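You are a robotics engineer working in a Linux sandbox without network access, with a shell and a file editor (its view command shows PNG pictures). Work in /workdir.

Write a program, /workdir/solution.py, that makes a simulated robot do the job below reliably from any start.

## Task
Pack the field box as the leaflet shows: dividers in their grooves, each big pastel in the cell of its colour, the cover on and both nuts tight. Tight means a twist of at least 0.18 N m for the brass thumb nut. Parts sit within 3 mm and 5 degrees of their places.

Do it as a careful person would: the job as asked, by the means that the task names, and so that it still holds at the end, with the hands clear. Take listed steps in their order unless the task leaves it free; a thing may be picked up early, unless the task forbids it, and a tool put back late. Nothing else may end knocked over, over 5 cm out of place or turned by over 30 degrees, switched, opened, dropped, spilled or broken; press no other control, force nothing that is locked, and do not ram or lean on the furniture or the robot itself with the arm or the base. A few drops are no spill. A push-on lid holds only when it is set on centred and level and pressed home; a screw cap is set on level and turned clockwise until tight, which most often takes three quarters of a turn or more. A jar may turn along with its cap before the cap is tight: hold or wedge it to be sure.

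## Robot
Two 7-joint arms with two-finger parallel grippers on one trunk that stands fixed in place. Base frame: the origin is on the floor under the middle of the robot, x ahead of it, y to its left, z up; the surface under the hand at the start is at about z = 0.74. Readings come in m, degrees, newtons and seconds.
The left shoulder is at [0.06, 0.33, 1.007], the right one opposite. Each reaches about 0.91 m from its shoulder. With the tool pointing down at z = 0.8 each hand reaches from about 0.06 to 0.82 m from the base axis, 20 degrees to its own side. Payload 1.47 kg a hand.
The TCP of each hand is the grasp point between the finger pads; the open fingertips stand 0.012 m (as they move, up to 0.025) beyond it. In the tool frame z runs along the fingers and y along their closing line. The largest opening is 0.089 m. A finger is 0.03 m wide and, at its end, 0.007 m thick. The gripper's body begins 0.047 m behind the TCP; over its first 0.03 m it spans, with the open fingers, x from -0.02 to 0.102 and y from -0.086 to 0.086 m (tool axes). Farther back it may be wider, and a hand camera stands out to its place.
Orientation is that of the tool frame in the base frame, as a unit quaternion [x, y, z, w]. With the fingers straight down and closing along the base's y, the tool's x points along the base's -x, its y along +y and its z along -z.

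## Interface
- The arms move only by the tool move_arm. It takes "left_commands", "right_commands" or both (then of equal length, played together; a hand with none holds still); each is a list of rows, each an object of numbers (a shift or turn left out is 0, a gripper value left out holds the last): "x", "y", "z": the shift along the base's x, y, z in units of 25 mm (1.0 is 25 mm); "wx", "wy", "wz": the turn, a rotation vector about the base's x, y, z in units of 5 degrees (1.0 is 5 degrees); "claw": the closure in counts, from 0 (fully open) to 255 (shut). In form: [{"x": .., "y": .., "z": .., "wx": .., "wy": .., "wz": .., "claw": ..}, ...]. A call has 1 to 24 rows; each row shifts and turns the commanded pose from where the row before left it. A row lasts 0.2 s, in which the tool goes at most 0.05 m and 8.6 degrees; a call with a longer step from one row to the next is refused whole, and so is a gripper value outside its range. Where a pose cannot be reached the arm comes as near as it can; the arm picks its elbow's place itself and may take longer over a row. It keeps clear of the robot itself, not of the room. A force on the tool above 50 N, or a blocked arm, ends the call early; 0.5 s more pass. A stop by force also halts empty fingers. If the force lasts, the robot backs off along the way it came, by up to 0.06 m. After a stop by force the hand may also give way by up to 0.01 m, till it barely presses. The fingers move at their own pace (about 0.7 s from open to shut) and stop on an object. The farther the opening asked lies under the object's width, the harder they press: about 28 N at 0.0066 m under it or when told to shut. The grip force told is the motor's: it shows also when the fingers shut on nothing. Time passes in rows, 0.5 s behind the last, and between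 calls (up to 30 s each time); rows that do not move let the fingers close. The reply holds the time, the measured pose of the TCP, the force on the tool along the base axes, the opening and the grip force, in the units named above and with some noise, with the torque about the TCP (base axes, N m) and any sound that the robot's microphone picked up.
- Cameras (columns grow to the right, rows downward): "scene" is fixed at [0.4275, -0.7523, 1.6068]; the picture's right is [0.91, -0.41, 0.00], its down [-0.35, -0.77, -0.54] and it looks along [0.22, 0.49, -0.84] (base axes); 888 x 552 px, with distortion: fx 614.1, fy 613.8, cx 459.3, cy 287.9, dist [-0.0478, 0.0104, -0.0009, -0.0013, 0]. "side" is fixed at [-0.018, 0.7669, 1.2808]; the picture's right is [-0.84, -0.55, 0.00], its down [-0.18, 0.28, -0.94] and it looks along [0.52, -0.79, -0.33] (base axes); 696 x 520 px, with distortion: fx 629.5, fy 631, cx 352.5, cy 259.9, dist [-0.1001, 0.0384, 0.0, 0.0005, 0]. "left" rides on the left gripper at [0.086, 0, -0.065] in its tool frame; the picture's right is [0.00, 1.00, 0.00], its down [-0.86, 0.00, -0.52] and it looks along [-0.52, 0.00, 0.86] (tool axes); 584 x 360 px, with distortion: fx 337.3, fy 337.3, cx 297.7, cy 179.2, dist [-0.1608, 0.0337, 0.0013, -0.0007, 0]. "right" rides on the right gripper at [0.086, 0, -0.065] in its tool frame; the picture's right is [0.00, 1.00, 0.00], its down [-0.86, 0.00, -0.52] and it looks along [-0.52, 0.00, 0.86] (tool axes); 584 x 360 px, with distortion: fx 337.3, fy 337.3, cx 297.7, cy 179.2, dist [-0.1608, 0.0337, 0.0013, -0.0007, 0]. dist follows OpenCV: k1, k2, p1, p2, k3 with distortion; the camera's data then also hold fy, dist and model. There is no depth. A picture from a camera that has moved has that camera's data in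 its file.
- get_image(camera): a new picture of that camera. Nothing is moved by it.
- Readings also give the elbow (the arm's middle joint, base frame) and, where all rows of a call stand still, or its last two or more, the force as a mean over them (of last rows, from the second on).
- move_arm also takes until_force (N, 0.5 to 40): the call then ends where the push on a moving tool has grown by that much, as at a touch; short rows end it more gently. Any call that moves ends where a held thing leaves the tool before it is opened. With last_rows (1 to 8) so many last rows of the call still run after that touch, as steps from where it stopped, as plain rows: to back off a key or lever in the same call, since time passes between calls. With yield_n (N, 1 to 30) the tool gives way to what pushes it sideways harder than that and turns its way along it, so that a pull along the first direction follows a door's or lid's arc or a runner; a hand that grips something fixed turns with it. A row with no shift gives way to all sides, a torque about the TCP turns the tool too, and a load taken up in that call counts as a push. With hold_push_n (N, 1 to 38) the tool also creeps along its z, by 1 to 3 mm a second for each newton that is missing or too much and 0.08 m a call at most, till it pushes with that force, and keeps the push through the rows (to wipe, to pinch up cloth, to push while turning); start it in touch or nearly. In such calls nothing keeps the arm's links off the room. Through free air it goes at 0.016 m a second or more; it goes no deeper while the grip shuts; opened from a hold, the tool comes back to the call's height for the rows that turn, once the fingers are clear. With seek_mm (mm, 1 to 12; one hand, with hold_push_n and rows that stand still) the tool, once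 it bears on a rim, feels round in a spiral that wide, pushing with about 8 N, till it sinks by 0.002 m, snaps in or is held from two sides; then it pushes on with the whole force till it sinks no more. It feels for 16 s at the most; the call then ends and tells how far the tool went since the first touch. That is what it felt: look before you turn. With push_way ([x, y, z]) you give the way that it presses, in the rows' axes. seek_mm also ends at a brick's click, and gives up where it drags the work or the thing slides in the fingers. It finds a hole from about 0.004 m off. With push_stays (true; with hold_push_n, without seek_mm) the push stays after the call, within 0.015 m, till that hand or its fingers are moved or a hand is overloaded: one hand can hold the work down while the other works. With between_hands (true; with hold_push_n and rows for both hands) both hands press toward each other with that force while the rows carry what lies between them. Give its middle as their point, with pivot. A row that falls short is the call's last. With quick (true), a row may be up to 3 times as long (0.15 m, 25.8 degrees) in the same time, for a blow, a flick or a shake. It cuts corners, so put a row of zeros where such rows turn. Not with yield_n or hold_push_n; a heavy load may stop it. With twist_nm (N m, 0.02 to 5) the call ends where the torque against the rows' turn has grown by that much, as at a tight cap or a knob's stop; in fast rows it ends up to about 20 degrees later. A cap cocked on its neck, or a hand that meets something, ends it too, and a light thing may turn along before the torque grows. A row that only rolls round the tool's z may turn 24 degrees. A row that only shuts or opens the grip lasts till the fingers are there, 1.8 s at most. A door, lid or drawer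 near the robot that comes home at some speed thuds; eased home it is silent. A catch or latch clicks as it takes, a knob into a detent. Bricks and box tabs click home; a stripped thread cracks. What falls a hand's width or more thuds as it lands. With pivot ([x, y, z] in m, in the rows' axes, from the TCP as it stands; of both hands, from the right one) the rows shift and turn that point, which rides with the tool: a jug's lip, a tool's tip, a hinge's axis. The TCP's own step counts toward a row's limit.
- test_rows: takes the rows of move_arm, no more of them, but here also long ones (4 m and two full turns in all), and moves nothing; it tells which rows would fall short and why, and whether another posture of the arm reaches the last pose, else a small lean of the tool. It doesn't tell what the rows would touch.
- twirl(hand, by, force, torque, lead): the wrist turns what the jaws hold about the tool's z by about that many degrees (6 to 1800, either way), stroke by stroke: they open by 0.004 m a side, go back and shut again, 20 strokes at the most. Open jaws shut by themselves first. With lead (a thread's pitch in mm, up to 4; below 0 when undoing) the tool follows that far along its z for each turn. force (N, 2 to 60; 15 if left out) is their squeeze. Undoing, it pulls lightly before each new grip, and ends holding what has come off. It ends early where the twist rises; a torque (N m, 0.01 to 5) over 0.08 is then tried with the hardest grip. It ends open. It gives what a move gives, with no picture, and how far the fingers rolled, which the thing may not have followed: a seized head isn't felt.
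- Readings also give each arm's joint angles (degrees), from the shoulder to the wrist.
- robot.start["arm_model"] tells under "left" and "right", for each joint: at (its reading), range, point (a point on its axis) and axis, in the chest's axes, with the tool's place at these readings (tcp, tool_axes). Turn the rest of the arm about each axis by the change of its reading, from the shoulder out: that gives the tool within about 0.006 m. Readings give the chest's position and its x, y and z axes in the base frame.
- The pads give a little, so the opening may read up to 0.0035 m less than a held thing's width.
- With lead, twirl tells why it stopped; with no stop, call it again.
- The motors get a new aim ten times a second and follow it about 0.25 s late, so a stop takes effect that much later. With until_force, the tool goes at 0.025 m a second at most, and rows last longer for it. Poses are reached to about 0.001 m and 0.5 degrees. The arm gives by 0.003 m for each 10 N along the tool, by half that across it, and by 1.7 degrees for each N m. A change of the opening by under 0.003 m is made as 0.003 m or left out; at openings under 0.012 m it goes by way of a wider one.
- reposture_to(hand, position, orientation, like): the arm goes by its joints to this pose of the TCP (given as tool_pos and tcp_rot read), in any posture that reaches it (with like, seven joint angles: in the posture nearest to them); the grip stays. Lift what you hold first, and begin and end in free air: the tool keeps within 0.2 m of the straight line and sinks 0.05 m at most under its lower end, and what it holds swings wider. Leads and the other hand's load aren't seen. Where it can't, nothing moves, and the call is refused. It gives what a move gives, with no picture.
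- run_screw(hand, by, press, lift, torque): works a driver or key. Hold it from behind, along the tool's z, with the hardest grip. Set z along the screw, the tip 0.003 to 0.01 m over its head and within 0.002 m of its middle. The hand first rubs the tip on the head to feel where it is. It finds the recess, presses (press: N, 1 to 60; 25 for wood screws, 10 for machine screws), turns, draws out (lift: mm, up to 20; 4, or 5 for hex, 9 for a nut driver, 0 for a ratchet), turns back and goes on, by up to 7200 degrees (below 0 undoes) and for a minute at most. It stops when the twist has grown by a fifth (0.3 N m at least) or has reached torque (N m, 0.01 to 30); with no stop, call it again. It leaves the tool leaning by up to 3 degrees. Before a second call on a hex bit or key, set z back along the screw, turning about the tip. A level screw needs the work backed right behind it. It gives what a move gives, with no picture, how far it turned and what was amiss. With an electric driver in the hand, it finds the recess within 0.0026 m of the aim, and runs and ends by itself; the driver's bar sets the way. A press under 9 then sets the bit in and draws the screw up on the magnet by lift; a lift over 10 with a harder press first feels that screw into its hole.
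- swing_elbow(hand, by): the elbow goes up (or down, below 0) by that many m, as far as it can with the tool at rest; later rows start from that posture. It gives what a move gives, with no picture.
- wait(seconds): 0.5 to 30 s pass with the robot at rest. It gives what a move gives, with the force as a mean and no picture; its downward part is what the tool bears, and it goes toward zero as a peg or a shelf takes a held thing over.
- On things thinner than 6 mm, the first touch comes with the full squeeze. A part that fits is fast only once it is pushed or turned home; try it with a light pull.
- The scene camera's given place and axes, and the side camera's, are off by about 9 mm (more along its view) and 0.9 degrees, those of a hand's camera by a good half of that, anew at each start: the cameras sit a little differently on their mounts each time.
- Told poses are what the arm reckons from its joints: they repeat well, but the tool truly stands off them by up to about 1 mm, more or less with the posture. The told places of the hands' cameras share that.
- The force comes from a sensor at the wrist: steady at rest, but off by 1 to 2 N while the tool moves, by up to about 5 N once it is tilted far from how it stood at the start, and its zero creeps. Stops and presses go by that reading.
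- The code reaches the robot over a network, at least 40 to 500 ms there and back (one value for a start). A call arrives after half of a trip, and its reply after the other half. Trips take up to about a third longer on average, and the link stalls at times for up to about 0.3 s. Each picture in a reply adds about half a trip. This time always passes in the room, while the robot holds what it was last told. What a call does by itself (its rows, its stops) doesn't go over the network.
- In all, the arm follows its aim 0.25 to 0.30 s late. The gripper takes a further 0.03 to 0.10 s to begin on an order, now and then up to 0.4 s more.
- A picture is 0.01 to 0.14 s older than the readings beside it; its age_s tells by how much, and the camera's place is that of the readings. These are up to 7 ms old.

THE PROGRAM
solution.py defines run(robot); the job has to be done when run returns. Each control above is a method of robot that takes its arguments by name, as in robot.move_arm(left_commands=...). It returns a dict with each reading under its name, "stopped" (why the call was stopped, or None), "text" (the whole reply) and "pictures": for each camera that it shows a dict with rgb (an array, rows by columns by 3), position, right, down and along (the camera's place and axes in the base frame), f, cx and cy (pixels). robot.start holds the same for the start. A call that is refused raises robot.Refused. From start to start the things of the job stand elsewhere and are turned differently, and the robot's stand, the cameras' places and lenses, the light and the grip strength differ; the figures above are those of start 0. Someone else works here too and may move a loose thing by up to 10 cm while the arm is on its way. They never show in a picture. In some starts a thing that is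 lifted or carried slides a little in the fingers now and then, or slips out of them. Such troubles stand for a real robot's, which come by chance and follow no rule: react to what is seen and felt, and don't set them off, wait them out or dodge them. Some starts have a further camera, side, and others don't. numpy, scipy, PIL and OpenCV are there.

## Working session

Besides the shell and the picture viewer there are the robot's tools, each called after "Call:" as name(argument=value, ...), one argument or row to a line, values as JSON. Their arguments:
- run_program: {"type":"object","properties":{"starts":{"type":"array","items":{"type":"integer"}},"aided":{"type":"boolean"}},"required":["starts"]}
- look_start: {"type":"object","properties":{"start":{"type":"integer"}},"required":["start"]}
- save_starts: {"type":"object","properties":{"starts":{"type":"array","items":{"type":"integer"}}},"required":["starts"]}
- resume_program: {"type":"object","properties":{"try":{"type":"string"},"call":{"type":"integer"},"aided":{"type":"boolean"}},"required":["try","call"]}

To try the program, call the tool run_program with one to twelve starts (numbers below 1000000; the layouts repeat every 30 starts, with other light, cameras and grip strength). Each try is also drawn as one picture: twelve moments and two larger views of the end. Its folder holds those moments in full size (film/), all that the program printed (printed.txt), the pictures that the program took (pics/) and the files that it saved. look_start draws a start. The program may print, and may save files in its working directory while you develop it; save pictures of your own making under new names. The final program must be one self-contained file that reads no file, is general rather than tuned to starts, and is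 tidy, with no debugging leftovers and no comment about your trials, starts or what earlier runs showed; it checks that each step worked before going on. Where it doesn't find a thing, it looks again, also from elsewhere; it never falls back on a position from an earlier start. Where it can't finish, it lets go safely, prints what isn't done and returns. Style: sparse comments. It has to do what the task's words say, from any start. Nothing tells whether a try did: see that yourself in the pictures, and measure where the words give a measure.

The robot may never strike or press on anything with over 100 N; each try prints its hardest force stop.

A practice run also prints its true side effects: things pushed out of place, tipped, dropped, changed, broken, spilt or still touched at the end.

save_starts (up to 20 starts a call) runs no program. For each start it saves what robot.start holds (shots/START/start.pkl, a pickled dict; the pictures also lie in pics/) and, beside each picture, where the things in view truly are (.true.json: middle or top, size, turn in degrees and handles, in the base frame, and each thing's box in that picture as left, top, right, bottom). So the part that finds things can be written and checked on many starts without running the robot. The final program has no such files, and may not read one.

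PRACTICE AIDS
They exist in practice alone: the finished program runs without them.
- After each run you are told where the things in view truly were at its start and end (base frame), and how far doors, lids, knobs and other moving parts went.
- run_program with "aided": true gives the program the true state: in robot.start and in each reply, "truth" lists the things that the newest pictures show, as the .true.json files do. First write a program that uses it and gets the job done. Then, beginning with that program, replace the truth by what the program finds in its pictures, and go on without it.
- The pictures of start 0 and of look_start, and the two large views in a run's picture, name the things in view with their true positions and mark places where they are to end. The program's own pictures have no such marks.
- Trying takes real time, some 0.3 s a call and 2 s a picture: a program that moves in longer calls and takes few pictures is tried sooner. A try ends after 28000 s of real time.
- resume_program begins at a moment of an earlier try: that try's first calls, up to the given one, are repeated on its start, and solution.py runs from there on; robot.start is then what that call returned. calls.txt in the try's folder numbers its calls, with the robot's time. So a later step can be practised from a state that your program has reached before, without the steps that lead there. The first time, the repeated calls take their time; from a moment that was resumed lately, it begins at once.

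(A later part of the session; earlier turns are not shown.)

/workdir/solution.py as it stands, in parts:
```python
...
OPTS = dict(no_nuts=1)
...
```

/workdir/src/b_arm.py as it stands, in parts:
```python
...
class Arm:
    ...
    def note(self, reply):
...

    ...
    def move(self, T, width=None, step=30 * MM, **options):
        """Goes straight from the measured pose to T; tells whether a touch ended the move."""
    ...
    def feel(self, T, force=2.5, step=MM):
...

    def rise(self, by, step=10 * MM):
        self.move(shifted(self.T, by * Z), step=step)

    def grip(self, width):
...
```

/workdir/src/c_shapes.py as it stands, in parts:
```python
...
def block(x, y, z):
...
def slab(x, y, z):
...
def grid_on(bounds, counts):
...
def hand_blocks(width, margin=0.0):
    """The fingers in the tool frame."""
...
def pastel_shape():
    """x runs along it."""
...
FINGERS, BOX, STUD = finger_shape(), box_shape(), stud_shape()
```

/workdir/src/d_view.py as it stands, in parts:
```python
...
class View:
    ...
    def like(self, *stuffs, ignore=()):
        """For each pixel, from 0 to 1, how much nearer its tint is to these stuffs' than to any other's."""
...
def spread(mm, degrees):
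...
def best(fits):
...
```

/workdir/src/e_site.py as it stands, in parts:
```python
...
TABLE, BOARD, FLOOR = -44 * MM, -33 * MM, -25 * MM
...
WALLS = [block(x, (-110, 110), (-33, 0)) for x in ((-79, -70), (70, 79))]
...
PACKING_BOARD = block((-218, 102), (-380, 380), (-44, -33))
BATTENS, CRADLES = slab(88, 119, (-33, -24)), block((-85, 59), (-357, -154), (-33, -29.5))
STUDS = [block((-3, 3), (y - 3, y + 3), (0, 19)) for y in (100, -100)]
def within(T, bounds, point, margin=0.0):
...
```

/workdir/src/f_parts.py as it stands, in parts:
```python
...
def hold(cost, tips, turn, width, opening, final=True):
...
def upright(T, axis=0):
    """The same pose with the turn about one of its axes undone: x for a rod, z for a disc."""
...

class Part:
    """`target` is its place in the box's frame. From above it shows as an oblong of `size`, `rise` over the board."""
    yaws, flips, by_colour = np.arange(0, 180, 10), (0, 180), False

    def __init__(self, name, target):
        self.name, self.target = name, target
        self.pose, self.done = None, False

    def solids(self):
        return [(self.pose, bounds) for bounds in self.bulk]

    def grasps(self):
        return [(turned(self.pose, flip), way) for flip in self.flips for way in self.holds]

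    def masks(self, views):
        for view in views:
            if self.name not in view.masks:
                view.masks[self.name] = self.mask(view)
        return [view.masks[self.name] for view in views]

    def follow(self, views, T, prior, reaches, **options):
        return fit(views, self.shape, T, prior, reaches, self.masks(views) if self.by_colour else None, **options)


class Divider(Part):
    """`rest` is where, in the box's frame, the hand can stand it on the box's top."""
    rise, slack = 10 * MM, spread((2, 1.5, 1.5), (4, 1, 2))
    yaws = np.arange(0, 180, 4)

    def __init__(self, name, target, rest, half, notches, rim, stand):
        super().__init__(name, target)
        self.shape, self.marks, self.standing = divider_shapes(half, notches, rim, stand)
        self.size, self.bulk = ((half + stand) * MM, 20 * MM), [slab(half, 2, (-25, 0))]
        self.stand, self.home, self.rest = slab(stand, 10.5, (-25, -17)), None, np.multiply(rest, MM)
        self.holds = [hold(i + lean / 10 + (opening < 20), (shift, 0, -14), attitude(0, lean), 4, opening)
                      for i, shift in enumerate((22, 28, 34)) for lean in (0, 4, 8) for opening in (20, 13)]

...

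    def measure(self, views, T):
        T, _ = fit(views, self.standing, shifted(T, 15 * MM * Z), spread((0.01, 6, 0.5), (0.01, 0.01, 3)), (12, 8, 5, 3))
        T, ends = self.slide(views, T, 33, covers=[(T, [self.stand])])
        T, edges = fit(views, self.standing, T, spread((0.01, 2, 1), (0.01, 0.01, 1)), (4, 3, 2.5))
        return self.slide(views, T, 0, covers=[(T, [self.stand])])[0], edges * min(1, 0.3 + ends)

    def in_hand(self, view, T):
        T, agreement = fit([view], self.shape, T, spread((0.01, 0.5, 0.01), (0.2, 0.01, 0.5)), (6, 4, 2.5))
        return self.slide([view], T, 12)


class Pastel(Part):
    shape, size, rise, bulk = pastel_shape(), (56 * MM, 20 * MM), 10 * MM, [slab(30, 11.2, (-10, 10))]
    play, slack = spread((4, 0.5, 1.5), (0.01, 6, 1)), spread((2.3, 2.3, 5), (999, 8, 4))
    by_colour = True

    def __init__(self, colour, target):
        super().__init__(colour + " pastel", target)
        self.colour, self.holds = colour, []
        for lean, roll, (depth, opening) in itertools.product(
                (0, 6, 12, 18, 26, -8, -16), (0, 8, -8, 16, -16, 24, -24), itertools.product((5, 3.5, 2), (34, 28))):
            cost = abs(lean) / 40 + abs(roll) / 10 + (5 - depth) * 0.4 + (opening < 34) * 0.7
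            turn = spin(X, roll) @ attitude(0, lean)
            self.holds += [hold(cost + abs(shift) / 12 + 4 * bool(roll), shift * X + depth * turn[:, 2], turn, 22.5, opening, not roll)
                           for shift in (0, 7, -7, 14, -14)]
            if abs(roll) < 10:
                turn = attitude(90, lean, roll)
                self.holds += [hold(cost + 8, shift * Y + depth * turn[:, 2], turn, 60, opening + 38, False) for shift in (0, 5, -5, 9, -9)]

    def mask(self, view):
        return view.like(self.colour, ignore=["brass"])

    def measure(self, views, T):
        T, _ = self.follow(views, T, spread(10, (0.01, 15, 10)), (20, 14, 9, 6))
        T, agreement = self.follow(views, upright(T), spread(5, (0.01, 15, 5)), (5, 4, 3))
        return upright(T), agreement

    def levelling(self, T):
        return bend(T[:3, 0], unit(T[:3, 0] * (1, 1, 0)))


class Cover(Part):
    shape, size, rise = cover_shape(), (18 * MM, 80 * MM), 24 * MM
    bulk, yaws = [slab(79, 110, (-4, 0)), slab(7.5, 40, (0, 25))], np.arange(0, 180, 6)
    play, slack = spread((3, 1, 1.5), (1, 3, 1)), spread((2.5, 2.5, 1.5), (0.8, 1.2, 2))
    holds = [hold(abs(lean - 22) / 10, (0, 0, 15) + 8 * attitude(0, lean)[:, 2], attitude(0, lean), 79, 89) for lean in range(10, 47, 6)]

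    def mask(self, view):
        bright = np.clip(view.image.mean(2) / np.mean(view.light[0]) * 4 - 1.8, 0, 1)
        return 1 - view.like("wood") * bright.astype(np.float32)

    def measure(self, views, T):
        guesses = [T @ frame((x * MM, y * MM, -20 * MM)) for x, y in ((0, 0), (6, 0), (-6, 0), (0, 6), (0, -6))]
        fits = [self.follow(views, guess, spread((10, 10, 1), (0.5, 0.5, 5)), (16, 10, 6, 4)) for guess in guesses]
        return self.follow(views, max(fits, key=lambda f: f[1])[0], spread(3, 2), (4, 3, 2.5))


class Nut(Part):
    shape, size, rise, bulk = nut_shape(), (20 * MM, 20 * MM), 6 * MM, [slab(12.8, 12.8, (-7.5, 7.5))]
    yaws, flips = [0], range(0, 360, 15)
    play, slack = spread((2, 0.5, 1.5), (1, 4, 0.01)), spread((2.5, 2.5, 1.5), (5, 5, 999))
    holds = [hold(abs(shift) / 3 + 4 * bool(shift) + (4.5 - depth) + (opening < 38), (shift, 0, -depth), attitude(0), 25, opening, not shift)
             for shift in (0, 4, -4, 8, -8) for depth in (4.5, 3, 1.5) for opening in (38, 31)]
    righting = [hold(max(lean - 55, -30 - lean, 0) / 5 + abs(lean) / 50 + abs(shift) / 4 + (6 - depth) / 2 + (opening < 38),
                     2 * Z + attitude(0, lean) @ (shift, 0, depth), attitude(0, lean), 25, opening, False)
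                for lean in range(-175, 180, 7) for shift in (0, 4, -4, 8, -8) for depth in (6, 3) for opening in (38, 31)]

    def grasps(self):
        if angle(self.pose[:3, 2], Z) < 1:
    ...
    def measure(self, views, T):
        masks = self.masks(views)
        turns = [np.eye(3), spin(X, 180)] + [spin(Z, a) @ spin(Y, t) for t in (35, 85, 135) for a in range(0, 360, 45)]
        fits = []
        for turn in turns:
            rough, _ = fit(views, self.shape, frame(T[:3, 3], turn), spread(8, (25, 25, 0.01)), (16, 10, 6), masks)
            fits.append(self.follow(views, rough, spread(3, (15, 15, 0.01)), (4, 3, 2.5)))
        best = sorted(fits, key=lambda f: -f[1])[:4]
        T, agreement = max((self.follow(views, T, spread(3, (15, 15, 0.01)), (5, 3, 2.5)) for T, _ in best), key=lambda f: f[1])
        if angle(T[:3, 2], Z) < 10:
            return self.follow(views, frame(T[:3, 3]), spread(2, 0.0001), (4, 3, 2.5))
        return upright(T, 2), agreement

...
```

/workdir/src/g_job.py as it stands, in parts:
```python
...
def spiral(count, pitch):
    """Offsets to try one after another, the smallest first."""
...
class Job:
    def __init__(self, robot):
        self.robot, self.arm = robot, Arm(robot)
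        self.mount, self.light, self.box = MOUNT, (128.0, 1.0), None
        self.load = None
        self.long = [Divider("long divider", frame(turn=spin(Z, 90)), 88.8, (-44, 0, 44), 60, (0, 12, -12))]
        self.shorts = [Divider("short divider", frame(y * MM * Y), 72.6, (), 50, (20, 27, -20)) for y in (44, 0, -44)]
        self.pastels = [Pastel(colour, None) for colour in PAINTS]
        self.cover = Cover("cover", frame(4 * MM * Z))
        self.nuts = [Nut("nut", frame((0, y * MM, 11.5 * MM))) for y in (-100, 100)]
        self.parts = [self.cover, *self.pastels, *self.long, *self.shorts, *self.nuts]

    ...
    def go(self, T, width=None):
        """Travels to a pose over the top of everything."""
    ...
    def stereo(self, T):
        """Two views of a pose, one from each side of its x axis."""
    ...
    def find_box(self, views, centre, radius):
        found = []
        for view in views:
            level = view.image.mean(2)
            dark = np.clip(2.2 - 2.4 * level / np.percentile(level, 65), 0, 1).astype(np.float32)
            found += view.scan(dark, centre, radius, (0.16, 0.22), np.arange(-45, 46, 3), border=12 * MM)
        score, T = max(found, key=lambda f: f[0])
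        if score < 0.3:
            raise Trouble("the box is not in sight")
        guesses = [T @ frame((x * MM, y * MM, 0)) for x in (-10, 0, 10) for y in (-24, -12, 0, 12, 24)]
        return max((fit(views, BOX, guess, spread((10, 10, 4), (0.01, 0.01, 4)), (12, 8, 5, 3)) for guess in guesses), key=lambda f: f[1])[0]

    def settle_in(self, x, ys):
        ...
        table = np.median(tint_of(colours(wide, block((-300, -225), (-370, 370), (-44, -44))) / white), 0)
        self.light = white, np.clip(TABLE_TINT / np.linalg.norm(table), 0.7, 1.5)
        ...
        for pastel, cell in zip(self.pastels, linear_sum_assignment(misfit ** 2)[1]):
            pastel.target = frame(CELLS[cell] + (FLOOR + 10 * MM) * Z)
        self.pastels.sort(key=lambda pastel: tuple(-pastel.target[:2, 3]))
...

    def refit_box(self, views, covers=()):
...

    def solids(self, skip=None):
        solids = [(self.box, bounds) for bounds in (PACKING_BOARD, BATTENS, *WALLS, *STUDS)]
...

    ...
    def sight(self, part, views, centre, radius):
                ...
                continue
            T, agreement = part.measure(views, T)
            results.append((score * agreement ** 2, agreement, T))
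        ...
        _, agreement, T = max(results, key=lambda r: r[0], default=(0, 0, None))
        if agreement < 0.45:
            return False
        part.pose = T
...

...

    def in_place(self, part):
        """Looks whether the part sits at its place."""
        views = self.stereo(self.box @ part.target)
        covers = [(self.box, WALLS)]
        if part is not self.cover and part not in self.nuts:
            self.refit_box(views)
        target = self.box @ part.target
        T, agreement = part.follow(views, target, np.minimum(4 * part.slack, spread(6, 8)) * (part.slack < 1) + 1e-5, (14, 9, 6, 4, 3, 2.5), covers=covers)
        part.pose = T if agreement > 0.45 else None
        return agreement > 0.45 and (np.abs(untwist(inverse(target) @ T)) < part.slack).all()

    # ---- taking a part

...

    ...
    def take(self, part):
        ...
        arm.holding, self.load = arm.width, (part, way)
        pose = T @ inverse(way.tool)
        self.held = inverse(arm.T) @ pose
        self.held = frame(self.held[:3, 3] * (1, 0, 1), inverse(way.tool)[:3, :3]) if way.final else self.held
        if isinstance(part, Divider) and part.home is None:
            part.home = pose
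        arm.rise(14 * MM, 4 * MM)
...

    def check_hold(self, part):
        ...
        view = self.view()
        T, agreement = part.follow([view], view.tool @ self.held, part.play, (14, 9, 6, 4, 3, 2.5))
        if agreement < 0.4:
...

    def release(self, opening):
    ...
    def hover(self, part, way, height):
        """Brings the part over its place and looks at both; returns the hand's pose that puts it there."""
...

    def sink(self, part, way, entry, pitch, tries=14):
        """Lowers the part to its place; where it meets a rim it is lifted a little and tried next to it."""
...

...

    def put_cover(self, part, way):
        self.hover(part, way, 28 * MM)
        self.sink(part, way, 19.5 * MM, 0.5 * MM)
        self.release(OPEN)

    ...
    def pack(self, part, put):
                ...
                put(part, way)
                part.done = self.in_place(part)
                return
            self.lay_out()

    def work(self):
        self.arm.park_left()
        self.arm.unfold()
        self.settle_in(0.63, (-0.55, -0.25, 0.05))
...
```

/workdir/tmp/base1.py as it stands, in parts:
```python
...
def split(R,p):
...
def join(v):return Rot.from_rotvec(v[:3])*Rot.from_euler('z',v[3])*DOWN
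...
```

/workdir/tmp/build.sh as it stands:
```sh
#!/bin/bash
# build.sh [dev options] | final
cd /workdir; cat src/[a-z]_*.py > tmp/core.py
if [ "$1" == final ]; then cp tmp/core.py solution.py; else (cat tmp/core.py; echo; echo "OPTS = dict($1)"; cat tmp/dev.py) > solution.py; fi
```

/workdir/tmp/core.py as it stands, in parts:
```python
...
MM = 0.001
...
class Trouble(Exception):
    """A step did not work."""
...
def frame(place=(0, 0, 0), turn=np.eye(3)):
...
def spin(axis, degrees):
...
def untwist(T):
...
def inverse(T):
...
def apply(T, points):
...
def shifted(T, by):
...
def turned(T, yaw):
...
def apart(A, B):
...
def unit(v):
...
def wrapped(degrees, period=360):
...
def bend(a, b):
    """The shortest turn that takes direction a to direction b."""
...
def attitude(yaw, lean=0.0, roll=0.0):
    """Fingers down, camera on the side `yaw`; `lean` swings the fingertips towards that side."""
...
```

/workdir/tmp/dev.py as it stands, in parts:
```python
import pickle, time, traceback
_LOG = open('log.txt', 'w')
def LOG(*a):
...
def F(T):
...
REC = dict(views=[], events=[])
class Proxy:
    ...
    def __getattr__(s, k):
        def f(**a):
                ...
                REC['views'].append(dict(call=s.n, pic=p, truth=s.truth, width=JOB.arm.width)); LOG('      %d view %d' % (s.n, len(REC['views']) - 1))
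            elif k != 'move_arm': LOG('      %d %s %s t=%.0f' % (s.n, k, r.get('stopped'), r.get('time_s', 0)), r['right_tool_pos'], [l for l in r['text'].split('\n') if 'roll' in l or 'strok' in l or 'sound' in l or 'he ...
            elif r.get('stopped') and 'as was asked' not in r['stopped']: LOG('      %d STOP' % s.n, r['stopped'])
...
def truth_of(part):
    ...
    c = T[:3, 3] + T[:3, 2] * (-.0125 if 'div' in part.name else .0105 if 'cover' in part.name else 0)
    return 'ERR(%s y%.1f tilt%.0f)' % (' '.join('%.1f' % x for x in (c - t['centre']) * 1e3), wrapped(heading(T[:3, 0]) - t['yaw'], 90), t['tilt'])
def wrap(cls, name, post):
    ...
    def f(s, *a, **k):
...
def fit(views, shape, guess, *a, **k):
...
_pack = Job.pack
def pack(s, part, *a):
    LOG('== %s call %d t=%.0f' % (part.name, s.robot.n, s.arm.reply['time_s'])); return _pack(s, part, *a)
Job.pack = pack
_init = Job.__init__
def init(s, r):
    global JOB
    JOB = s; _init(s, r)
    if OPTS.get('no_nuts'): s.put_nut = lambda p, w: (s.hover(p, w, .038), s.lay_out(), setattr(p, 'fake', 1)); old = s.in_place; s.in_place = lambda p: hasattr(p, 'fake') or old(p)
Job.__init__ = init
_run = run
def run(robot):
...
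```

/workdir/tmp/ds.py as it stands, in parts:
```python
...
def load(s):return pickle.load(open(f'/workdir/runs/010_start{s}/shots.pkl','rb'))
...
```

```bash
cd /workdir && python - <<'EOF'
def sub(path, old, new):
    s=open(path).read(); assert s.count(old)==1,(path,old,s.count(old)); open(path,'w').write(s.replace(old,new))
def between(path,a,b,new):
    s=open(path).read(); i=s.index(a); j=s.index(b,i) if b else len(s); open(path,'w').write(s[:i]+new+s[j:])
P='src/f_parts.py'; J='src/g_job.py'
sub('src/e_site.py','''BATTENS, CRADLES''','''GRID = [slab(2, 86, (-25, 0))] + [block((-70, 70), (y - 2, y + 2), (-25, 0)) for y in (-44, 0, 44)]
BATTENS, CRADLES''')
between(P,'class Part:','class Divider','''class Part:
    """`target` is its place in the box's frame. From above it shows as an oblong of `size`, `rise` over the board."""
    yaws, flips, by_colour, least = np.arange(0, 180, 10), (0, 180), False, 0.45

    def __init__(self, name, target):
        self.name, self.target = name, target
        self.pose, self.done = None, False

    def solids(self):
        return [(self.pose, bounds) for bounds in self.bulk]

    def grasps(self):
        return [(turned(self.pose, flip), way) for flip in self.flips for way in self.holds]

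    def masks(self, views):
        for view in views:
            if self.name not in view.masks:
                view.masks[self.name] = self.mask(view)
        return [view.masks[self.name] for view in views]

    def follow(self, views, T, prior, reaches, **options):
        images = [None] * len(views) + (self.masks(views) if self.by_colour else [])
        return fit((views * 2)[:len(images)], self.shape, T, prior, reaches, images, **options)

    def in_hand(self, view, T):
        return self.follow([view], T, self.play, (14, 9, 6, 4, 3, 2.5))

    def at(self, views, T):
        """Measures it at its place."""
        return self.follow(views, T, self.room, (9, 6, 4, 3, 2.5))

    def levelling(self, T):
        return bend(T[:3, 0], unit(T[:3, 0] * (1, 1, 0)))


''')
sub(P,'''    rise, slack = 10 * MM, spread((2, 1.5, 1.5), (4, 1, 2))
    yaws = np.arange(0, 180, 4)
''','''    rise, yaws, least = 10 * MM, np.arange(0, 180, 4), 0.55
    room, slack = spread((3, 3, 4), (2, 3, 2)), spread((2, 1.5, 1.5), (4, 1, 2))
''')
sub(P,'''    def measure(self, views, T):
        T, _ = fit(views, self.standing''','''    def measure(self, views, T, ground):
        T, _ = fit(views, self.standing''')
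sub(P,'''        T, agreement = fit([view], self.shape, T, spread((0.01, 0.5, 0.01)''','''        T, _ = fit([view], self.shape, T, spread((0.01, 0.5, 0.01)''')
between(P,'class Pastel','class Cover','''class Pastel(Part):
    shape, size, rise, bulk = pastel_shape(), (56 * MM, 20 * MM), 9.5 * MM, [slab(30, 11.2, (-10, 11))]
    play, room = spread((5, 0.5, 0.01), (0.01, 0.01, 1)), spread((4, 3, 0.5), (0.01, 0.01, 6))
    slack, by_colour = spread((2.2, 2, 5), (999, 999, 3.5)), True
    pinch = hold(0, (0, 0, 7), attitude(0), 22.5, 25)

    def __init__(self, colour, target):
        super().__init__(colour + " pastel", target)
        self.colour, self.holds = colour, []
        for lean, roll, (depth, opening) in itertools.product(
                (0, 6, 12, 18, 26, -8, -16), (0, 8, -8, 16, -16, 24, -24), itertools.product((2.5, 1), (34, 28))):
            cost = abs(lean) / 40 + abs(roll) / 10 + (2.5 - depth) * 0.4 + (opening < 34) * 0.7
            turn = spin(X, roll) @ attitude(0, lean)
            self.holds += [hold(cost + abs(shift) / 12 + 4 * bool(roll), shift * X + depth * turn[:, 2], turn, 22.5, opening, not roll)
                           for shift in (0, 7, -7, 14, -14)]
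            if abs(roll) < 10:
                turn = attitude(90, lean, roll)
                self.holds += [hold(cost + 8, shift * Y + depth * turn[:, 2], turn, 60, opening + 38, False) for shift in (0, 5, -5, 9, -9)]

    def mask(self, view):
        return view.like(self.colour, ignore=["brass"])

    def measure(self, views, T, ground):
        T, _ = fit(views, self.shape, T, spread(10, (0.01, 15, 10)), (20, 14, 9, 6), self.masks(views))
        T, _ = self.follow(views, upright(T), spread(5, (0.01, 15, 5)), (5, 4, 3))
        ends = apply(T, (-27 * MM * X, 27 * MM * X))
        rest = ground(ends) + self.rise
        ends[:, 2] = np.where(ends[:, 2] < rest + 2 * MM, rest, ends[:, 2])
        T = upright(frame(ends.mean(0), bend(X, ends[1] - ends[0])))
        return self.follow(views, T, spread((3, 3, 0.01), (0.01, 0.01, 3)), (4, 3, 2.5))

    def at(self, views, T, **options):
        return best(self.follow(views, T @ frame(y * MM * Y), self.room, (9, 6, 4, 3, 2.5), **options) for y in (0, -4, 4, -8, 8))


''')
sub(P,'''    def at(self, views, T):
        """Measures it at its place."""
        return self.follow(views, T, self.room, (9, 6, 4, 3, 2.5))''','''    def at(self, views, T, **options):
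        """Measures it at its place."""
        return self.follow(views, T, self.room, (9, 6, 4, 3, 2.5), **options)''')
sub(P,'''    play, slack = spread((3, 1, 1.5), (1, 3, 1)), spread((2.5, 2.5, 1.5), (0.8, 1.2, 2))''','''    play, room, slack = spread((3, 1, 1.5), (1, 3, 1)), spread(5, 3), spread((2.5, 2.5, 1.5), (0.8, 1.2, 2))''')
sub(P,'''    def measure(self, views, T):
        guesses = [T @ frame((x * MM, y * MM, -20''','''    def measure(self, views, T, ground):
        guesses = [T @ frame((x * MM, y * MM, -20''')
sub(P,'max(fits, key=lambda f: f[1])[0], spread(3, 2)','best(fits)[0], spread(3, 2)')
sub(P,'''    play, slack = spread((2, 0.5, 1.5), (1, 4, 0.01)), spread((2.5, 2.5, 1.5), (5, 5, 999))''','''    play, room, slack = spread((2, 0.5, 0.01), 0.01), spread(4, (4, 4, 0.01)), spread((2.5, 2.5, 1.5), (5, 5, 999))''')
sub(P,'''    def measure(self, views, T):
        masks = self.masks(views)''','''    def measure(self, views, T, ground):
        masks = self.masks(views)''')
sub(P,'''        best = sorted(fits, key=lambda f: -f[1])[:4]
        T, agreement = max((self.follow(views, T, spread(3, (15, 15, 0.01)), (5, 3, 2.5)) for T, _ in best), key=lambda f: f[1])''','''        fits.sort(key=lambda f: -f[1])
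        T, agreement = best(self.follow(views, T, spread(3, (15, 15, 0.01)), (5, 3, 2.5)) for T, _ in fits[:4])''')
sub('src/b_arm.py','''    def rise(self''','''    def weigh(self):
        """The upward force on the resting hand."""
        self.note(self.robot.wait(seconds=0.5))
        return self.reply["right_ft_force"][2]

    def rise(self''')
sub(J,'''88.8, (-44, 0, 44), 60, (0, 12, -12))]''','''(-74.5, 0), 88.8, (-44, 0, 44), 0, 60)]''')
sub(J,'''72.6, (), 50, (20, 27, -20)) for''','''(-37, y + 15), 72.6, (0,), -25, 50) for''')
sub(J,'''return max((fit(views, BOX, guess, spread((10, 10, 4), (0.01, 0.01, 4)), (12, 8, 5, 3)) for guess in guesses), key=lambda f: f[1])[0]''','''return best(fit(views, BOX, guess, spread((10, 10, 4), (0.01, 0.01, 4)), (12, 8, 5, 3)) for guess in guesses)[0]''')
sub(J,'(FLOOR + 10 * MM) * Z','(FLOOR + pastel.rise) * Z')
sub(J,'''    def solids(self, skip=None):''','''    def ground(self, points):
        return np.array([self.box[2, 3] + (BOARD if within(self.box, PACKING_BOARD, point) else TABLE) for point in points])

    def solids(self, skip=None):''')
sub(J,'part.measure(views, T)','part.measure(views, T, self.ground)')
sub(J,'if agreement < 0.45:\n            return False','if agreement < part.least:\n            return False')
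between(J,'    def in_place','    # ---- taking','''    def in_place(self, part):
        """Looks whether the part sits at its place."""
        views = self.stereo(self.box @ part.target)
        if isinstance(part, (Divider, Pastel)):
            self.refit_box(views)
        target = self.box @ part.target
        T, agreement = part.at(views, target, covers=[(self.box, WALLS + GRID * isinstance(part, Pastel))])
        part.pose = T if agreement > 0.45 else None
        return agreement > 0.45 and (np.abs(untwist(inverse(target) @ T)) < part.slack).all()

''')
sub(J,'''        pose = T @ inverse(way.tool)
        self.held = inverse(arm.T) @ pose
        self.held = frame(self.held[:3, 3] * (1, 0, 1), inverse(way.tool)[:3, :3]) if way.final else self.held
''','''        pose = T @ inverse(way.tool)
        self.held = inverse(arm.T) @ pose
        if way.final:
            self.held = frame(self.held[:3, 3] * (1, 0, 1), bend(self.held[:3, 1], inverse(way.tool)[:3, 1]) @ self.held[:3, :3])
''')
sub(J,'part.follow([view], view.tool @ self.held, part.play, (14, 9, 6, 4, 3, 2.5))','part.in_hand(view, view.tool @ self.held)')
between(J,'    def sink','    def put_cover','''    def sink(self, part, way, entry, offsets):
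        """Lowers the part to its place; where it meets a rim it is lifted a little and tried at the next offset."""
        arm = self.arm
        goal = self.goal(part, way.tool) @ inverse(self.held)
        for offset in offsets:
            T = shifted(goal, goal[:3, :3] @ offset * (1, 1, 0))
            for gap in (4 * MM, 1.5 * MM):
                arm.move(shifted(T, (entry + gap) * Z), step=3 * MM)
            free = arm.weigh()
            if arm.feel(shifted(T, (entry - 3 * MM) * Z), 2, 0.9 * MM) or arm.weigh() > free + 0.8:
                continue
            arm.feel(shifted(T, -3 * MM * Z), 3)
            entry = arm.T[2, 3] - goal[2, 3]
            if entry < 1.5 * MM:
                return True
        return False

    def square(self, part, way):
        """Presses the divider down on the top of the box, which levels it and tells how deep it is held."""
        T = self.goal(part, way.tool) @ inverse(self.held)
        T = frame(apply(self.box, np.r_[part.rest, 0]) * (1, 1, 0) + (T[2, 3] + 25 * MM) * Z, T[:3, :3])
        self.go(shifted(T, 14 * MM * Z))
        if not self.arm.feel(shifted(T, -8 * MM * Z), 10, 1.5 * MM):
            raise Trouble("it does not lie in the fingers as it should")
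        pose = self.arm.T @ self.held
        self.held = inverse(self.arm.T) @ frame(np.r_[pose[:2, 3], self.box[2, 3] + 25 * MM], part.levelling(pose) @ pose[:3, :3])

    def put_divider(self, part, way):
        for offsets in np.split(spiral(12, 0.3 * MM), 4):
            self.square(part, way)
            self.hover(part, way, 33 * MM)
            if self.sink(part, way, 25 * MM, offsets):
                return self.release(14 * MM)
        raise Trouble("it does not go in")

    def put_pastel(self, part, way):
        self.hover(part, way, 38 * MM)
        T = self.goal(part, way.tool) @ inverse(self.held)
        ribs = np.concatenate([grid_on(bounds, (2, 2, 2)) for bounds in hand_blocks(way.width)[1::3]])
        T = shifted(T, (self.box[2, 3] + 1.5 * MM - apply(T, ribs)[:, 2].min()) * Z)
        self.arm.move(shifted(T, 20 * MM * Z), step=4 * MM)
        if self.arm.feel(T, 3, 1.5 * MM) and apart(self.arm.T, T) > 3 * MM:
            raise Trouble("it does not go into its cell")
        self.release(26 * MM)

    def nudge(self, part):
        """Draws a pastel to the middle of its cell by its back, with the fingertips."""
        arm, way = self.arm, part.pinch
        T = self.goal(part, way.tool) @ way.tool
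        start = shifted(T, T[:3, 0] * (T[:3, 0] @ (part.pose[:3, 3] - T[:3, 3])))
        self.go(shifted(start, 12 * MM * Z), way.opening)
        for _ in range(4):
            early = arm.feel(start, 2.5) and arm.T[2, 3] > T[2, 3] + MM
            arm.grip(13 * MM)
            if not early:
                arm.move(T, step=MM)
                break
            arm.grip(way.opening)
        arm.grip(way.opening)
        arm.rise(20 * MM, 5 * MM)

''')
sub(J,'''        self.sink(part, way, 19.5 * MM, 0.5 * MM)
''','''        if not self.sink(part, way, 19 * MM, spiral(16, 0.5 * MM)):
            raise Trouble("it does not go on")
''')
sub(J,'''                part.done = self.in_place(part)
                return
''','''                part.done = self.in_place(part)
                for _ in range(3):
                    if isinstance(part, Pastel) and not part.done and part.pose is not None:
                        self.nudge(part)
                        part.done = self.in_place(part)
                return
''')
D='tmp/dev.py'
sub(D,'''    LOG('== %s call %d t=%.0f' % (part.name, s.robot.n, s.arm.reply['time_s'])); return _pack(s, part, *a)''','''    LOG('== %s call %d t=%.0f real=%.0f' % (part.name, s.robot.n, s.arm.reply['time_s'], time.time() - T0))
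    pickle.dump(dict(mount=s.mount, light=s.light, box=s.box, order=[p.name for p in s.pastels], parts=[{k: getattr(p, k) for k in ('pose', 'done', 'home', 'target', 'fallen') if hasattr(p, k)} for p in s.parts]), open('state_%d.pkl' % s.robot.n, 'wb'))
    return _pack(s, part, *a)''')
sub(D,'''_LOG = open''','''T0 = time.time()
_LOG = open''')
sub(D,'''_run = run''','''if OPTS.get('state'):
    def settle_in(s, *a):
        d = pickle.load(open('/workdir/runs/' + OPTS['state'] + '.pkl', 'rb')); s.mount, s.light, s.box = d['mount'], d['light'], d['box']
        for p, q in zip(s.parts, d['parts']): p.__dict__.update(q)
        s.pastels.sort(key=lambda p: d['order'].index(p.name)); REC.update(mount=s.mount, light=s.light, box=s.box); s.robot.n = int(OPTS['state'].split('_')[-1])
    Job.settle_in = settle_in; Arm.park_left = lambda s: None
    _unfold = Arm.unfold; Arm.unfold = lambda s: _unfold(s) if JOB.box is not None else None
_sq = Job.square
def square(s, p, w):
    H = s.held; _sq(s, p, w); LOG('   squared', F(inverse(H) @ s.held))
Job.square = square
wrap(Arm, 'weigh', lambda s, r: LOG('    weigh', r, '%.1f' % (s.T[2, 3] * 1e3)))
_run = run''')
sub(D,'''elif k != 'move_arm': LOG(''','''elif k not in ('move_arm', 'wait'): LOG(''')
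sub(D,'''    return 'ERR(%s y%.1f tilt%.0f)' % (''','''    off = '' if JOB.load else ' OFF(%s y%.0f)' % (' '.join('%.1f' % x for x in (t['centre'] - apply(JOB.truebox(), part.target[:3, 3])) * 1e3), wrapped(t['yaw'], 90)) if within(JOB.box, BATTENS, t['centre']) else ''
    return off + ' ERR(%s y%.1f tilt%.0f)' % (''')
sub(D,'''    JOB = s; _init(s, r)
''','''    JOB = s; _init(s, r)
    s.truebox = lambda: ([frame(np.r_[t['centre'][:2], .7845], spin(Z, wrapped(t['yaw'], 90))) for t in s.robot.truth if t['name'].endswith('field box')] + [s.box])[0]
''')
EOF
bash tmp/build.sh no_nuts=1; python -c "import solution" && rm -f log.txt
```

```text
(no output)
```

Call:
run_program(
  starts=[1,5,19,2],
  aided=true,
)

```text
start 1: the program ran to its end; ended at 369 s after 200 calls; force stops 0; side effects: none; picture: runs/012_start1/film.png
truly, at the start (base frame, m): long divider middle [0.598, -0.2, 0.763], turned -90.0 degrees; short divider middle [0.613, 0.06, 0.763], turned -90.0 degrees; short divider middle [0.555, 0.06, 0.763], turned -90.0 degrees; short divider middle [0.568, -0.46, 0.763], turned -90.0 degrees; big yellow pastel middle [0.519, -0.53, 0.761], turned -41.0 degrees; big orange pastel middle [0.768, -0.541, 0.761], turned 0.0 degrees; big red pastel middle [0.668, -0.37, 0.761], turned 0.0 degrees; big brown pastel middle [0.768, -0.427, 0.761], turned 0.0 degrees; big green pastel middle [0.524, -0.412, 0.761], turned 75.0 degrees; big teal pastel middle [0.768, -0.37, 0.761], turned 0.0 degrees; big blue pastel middle [0.768, -0.484, 0.761], turned 0.0 degrees; big purple pastel middle [0.626, -0.432, 0.761], turned 69.0 degrees; field box cover middle [0.741, 0.055, 0.767], turned -90.0 degrees; brass thumb nut middle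 [0.482, -0.227, 0.747], turned 104.0 degrees; brass thumb nut middle [0.498, -0.055, 0.747], turned 49.0 degrees
truly, at the end (base frame, m): long divider middle [0.731, -0.2, 0.771], turned 90.0 degrees; short divider middle [0.731, -0.156, 0.771], turned 180.0 degrees; short divider middle [0.731, -0.244, 0.771], turned 180.0 degrees; short divider middle [0.731, -0.2, 0.771], turned 0.0 degrees; big yellow pastel middle [0.519, -0.53, 0.761], turned -41.0 degrees; big orange pastel middle [0.768, -0.541, 0.761], turned 0.0 degrees; big red pastel middle [0.668, -0.37, 0.761], turned 0.0 degrees; big brown pastel middle [0.768, -0.427, 0.761], turned 0.0 degrees; big green pastel middle [0.767, -0.133, 0.769], turned -1.0 degrees; big teal pastel middle [0.771, -0.175, 0.769], turned -3.0 degrees; big blue pastel middle [0.768, -0.484, 0.761], turned 0.0 degrees; big purple pastel middle [0.626, -0.432, 0.761], turned 69.0 degrees; field box cover middle [0.741, 0.055, 0.767], turned -90.0 degrees; brass thumb nut middle [0.482, -0.227, 0.747], turned 104.0 degrees; brass thumb nut middle [0.498, -0.055, 0.747], turned 49.0 degrees; walnut field box middle [0.731, -0.2, 0.777], turned -90.0 degrees
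ge(part)
    ~~~~~~~~~~^^^^^^
  File "solution.py", line 1128, in nudge
    T = self.goal(part, way.tool) @ way.tool
        ~~~~~~~~~~~~~~~~~~~~~~~~~~^~~~~~~~~~
ValueError: matmul: Input operand 0 does not have enough dimensions (has 0, gufunc core with signature (n?,k),(k,m?)->(n?,m?) requires 1)

start 5: the program ran to its end; ended at 679 s after 263 calls; force stops 0; side effects: none; picture: runs/012_start5/film.png
truly, at the start (base frame, m): long divider middle [0.598, -0.2, 0.763], turned -90.0 degrees; short divider middle [0.613, 0.06, 0.763], turned -90.0 degrees; short divider middle [0.555, 0.06, 0.763], turned -90.0 degrees; short divider middle [0.568, -0.46, 0.763], turned -90.0 degrees; big yellow pastel middle [0.668, -0.484, 0.761], turned 0.0 degrees; big orange pastel middle [0.729, -0.549, 0.761], turned 84.0 degrees; big red pastel middle [0.668, -0.37, 0.761], turned 0.0 degrees; big brown pastel middle [0.768, -0.427, 0.761], turned 0.0 degrees; big green pastel middle [0.506, -0.422, 0.759], turned -176.0 degrees; big teal pastel middle [0.603, -0.325, 0.761], turned -169.0 degrees; big blue pastel middle [0.768, -0.484, 0.761], turned 0.0 degrees; big purple pastel middle [0.668, -0.427, 0.761], turned 0.0 degrees; field box cover middle [0.741, 0.055, 0.767], turned -90.0 degrees; brass thumb nut middle [0.515, -0.021, 0.758], turned -76.0 degrees; brass thumb nut middle [0.517, -0.327, 0.758], turned -5.0 degrees; packing board middle [0.673, -0.2, 0.749], turned -90.0 degrees
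truly, at the end (base frame, m): long divider middle [0.731, -0.199, 0.771], turned 90.0 degrees; short divider middle [0.73, -0.155, 0.771], turned -180.0 degrees; short divider middle [0.556, 0.063, 0.764], turned -90.0 degrees; short divider middle [0.731, -0.199, 0.771], turned 0.0 degrees; big yellow pastel middle [0.668, -0.484, 0.761], turned 0.0 degrees; big orange pastel middle [0.729, -0.549, 0.761], turned 84.0 degrees; big red pastel middle [0.668, -0.37, 0.761], turned 0.0 degrees; big brown pastel middle [0.768, -0.427, 0.761], turned 0.0 degrees; big green pastel middle [0.505, -0.422, 0.759], turned -176.0 degrees; big teal pastel middle [0.603, -0.325, 0.761], turned -169.0 degrees; big blue pastel middle [0.768, -0.484, 0.761], turned 0.0 degrees; big purple pastel middle [0.668, -0.427, 0.761], turned 0.0 degrees; field box cover middle [0.741, 0.055, 0.767], turned -90.0 degrees; brass thumb nut middle [0.515, -0.021, 0.758], turned -76.0 degrees; brass thumb nut middle [0.517, -0.327, 0.758], turned -5.0 degrees; packing board middle [0.673, -0.2, 0.749], turned -90.0 degrees
short divider: it left the fingers
short divider: it does not lie in the fingers as it should
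short divider: it left the fingers
short divider: it is not in sight
short divider: it is not in sight
Not done: ['cover', 'green pastel', 'teal pastel', 'blue pastel', 'purple pastel', 'yellow pastel', 'orange pastel', 'red pastel', 'brown pastel', 'short divider', 'nut', 'nut']

start 19: the program ran to its end; ended at 413 s after 248 calls; force stops 0; side effects: none; picture: runs/012_start19/film.png
truly, at the start (base frame, m): long divider middle [0.598, -0.2, 0.763], turned -90.0 degrees; short divider middle [0.613, 0.06, 0.763], turned -90.0 degrees; short divider middle [0.555, 0.06, 0.763], turned -90.0 degrees; short divider middle [0.568, -0.46, 0.763], turned -90.0 degrees; big yellow pastel middle [0.668, -0.484, 0.761], turned 0.0 degrees; big orange pastel middle [0.609, -0.548, 0.761], turned 82.0 degrees; big red pastel middle [0.668, -0.37, 0.761], turned 0.0 degrees; big brown pastel middle [0.768, -0.427, 0.761], turned 0.0 degrees; big green pastel middle [0.692, -0.619, 0.75], turned -150.0 degrees; big teal pastel middle [0.768, -0.37, 0.761], turned 0.0 degrees; big blue pastel middle [0.734, -0.539, 0.761], turned -79.0 degrees; big purple pastel middle [0.668, -0.427, 0.761], turned 0.0 degrees; field box cover middle [0.741, 0.055, 0.767], turned -90.0 degrees; brass thumb nut middle [0.46, -0.116, 0.747], turned 159.0 degrees; brass thumb nut middle [0.451, -0.192, 0.747], turned 90.0 degrees; packing board middle [0.673, -0.2, 0.749], turned -90.0 degrees
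truly, at the end (base frame, m): long divider middle [0.731, -0.2, 0.771], turned 90.0 degrees; short divider middle [0.73, -0.156, 0.771], turned 180.0 degrees; short divider middle [0.731, -0.244, 0.771], turned 180.0 degrees; short divider middle [0.73, -0.2, 0.771], turned 180.0 degrees; big yellow pastel middle [0.668, -0.484, 0.761], turned 0.0 degrees; big orange pastel middle [0.609, -0.548, 0.761], turned 82.0 degrees; big red pastel middle [0.668, -0.37, 0.761], turned 0.0 degrees; big brown pastel middle [0.768, -0.427, 0.761], turned 0.0 degrees; big green pastel middle [0.767, -0.134, 0.769], turned 179.0 degrees; big teal pastel middle [0.766, -0.175, 0.769], turned -1.0 degrees; big blue pastel middle [0.734, -0.539, 0.761], turned -79.0 degrees; big purple pastel middle [0.668, -0.427, 0.761], turned 0.0 degrees; field box cover middle [0.741, 0.055, 0.767], turned -90.0 degrees; brass thumb nut middle [0.46, -0.116, 0.747], turned 159.0 degrees; brass thumb nut middle [0.451, -0.192, 0.747], turned 90.0 degrees; walnut field box middle [0.731, -0.2, 0.777], turned -90.0 degrees
short divider: it does not lie in the fingers as it should
ge(part)
    ~~~~~~~~~~^^^^^^
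  File "solution.py", line 1128, in nudge
    T = self.goal(part, way.tool) @ way.tool
        ~~~~~~~~~~~~~~~~~~~~~~~~~~^~~~~~~~~~
ValueError: matmul: Input operand 0 does not have enough dimensions (has 0, gufunc core with signature (n?,k),(k,m?)->(n?,m?) requires 1)

start 2: the program ran to its end; ended at 375 s after 215 calls; force stops 0; side effects: none; picture: runs/012_start2/film.png
truly, at the start (base frame, m): long divider middle [0.598, -0.2, 0.763], turned -90.0 degrees; short divider middle [0.613, 0.06, 0.763], turned -90.0 degrees; short divider middle [0.555, 0.06, 0.763], turned -90.0 degrees; short divider middle [0.568, -0.46, 0.763], turned -90.0 degrees; big yellow pastel middle [0.616, -0.499, 0.761], turned -163.0 degrees; big orange pastel middle [0.807, -0.541, 0.762], turned -119.0 degrees; big red pastel middle [0.615, -0.363, 0.761], turned -12.0 degrees; big brown pastel middle [0.768, -0.427, 0.761], turned 0.0 degrees; big green pastel middle [0.502, -0.444, 0.758], turned -18.0 degrees; big teal pastel middle [0.768, -0.37, 0.761], turned 0.0 degrees; big blue pastel middle [0.578, -0.585, 0.76], turned 83.0 degrees; big purple pastel middle [0.668, -0.427, 0.761], turned 0.0 degrees; field box cover middle [0.741, 0.055, 0.767], turned -90.0 degrees; brass thumb nut middle [0.466, -0.165, 0.747], turned 50.0 degrees; brass thumb nut middle [0.501, -0.396, 0.75], turned -18.0 degrees; packing board middle [0.673, -0.2, 0.749], turned -90.0 degrees
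truly, at the end (base frame, m): long divider middle [0.731, -0.2, 0.771], turned 90.0 degrees; short divider middle [0.731, -0.156, 0.771], turned -180.0 degrees; short divider middle [0.731, -0.2, 0.771], turned -180.0 degrees; short divider middle [0.732, -0.244, 0.771], turned 180.0 degrees; big yellow pastel middle [0.616, -0.499, 0.761], turned -163.0 degrees; big orange pastel middle [0.807, -0.541, 0.762], turned -119.0 degrees; big red pastel middle [0.615, -0.363, 0.761], turned -12.0 degrees; big brown pastel middle [0.768, -0.427, 0.761], turned 0.0 degrees; big green pastel middle [0.767, -0.137, 0.769], turned 0.0 degrees; big teal pastel middle [0.768, -0.37, 0.761], turned 0.0 degrees; big blue pastel middle [0.578, -0.586, 0.759], turned 83.0 degrees; big purple pastel middle [0.668, -0.427, 0.761], turned 0.0 degrees; field box cover middle [0.741, 0.055, 0.767], turned -90.0 degrees; brass thumb nut middle [0.466, -0.165, 0.747], turned 50.0 degrees; brass thumb nut middle [0.501, -0.396, 0.75], turned -18.0 degrees; walnut field box middle [0.731, -0.2, 0.777], turned -90.0 degrees
short divider: it does not lie in the fingers as it should
ge(part)
    ~~~~~~~~~~^^^^^^
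  File "solution.py", line 1128, in nudge
    T = self.goal(part, way.tool) @ way.tool
        ~~~~~~~~~~~~~~~~~~~~~~~~~~^~~~~~~~~~
ValueError: matmul: Input operand 0 does not have enough dimensions (has 0, gufunc core with signature (n?,k),(k,m?)->(n?,m?) requires 1)
```

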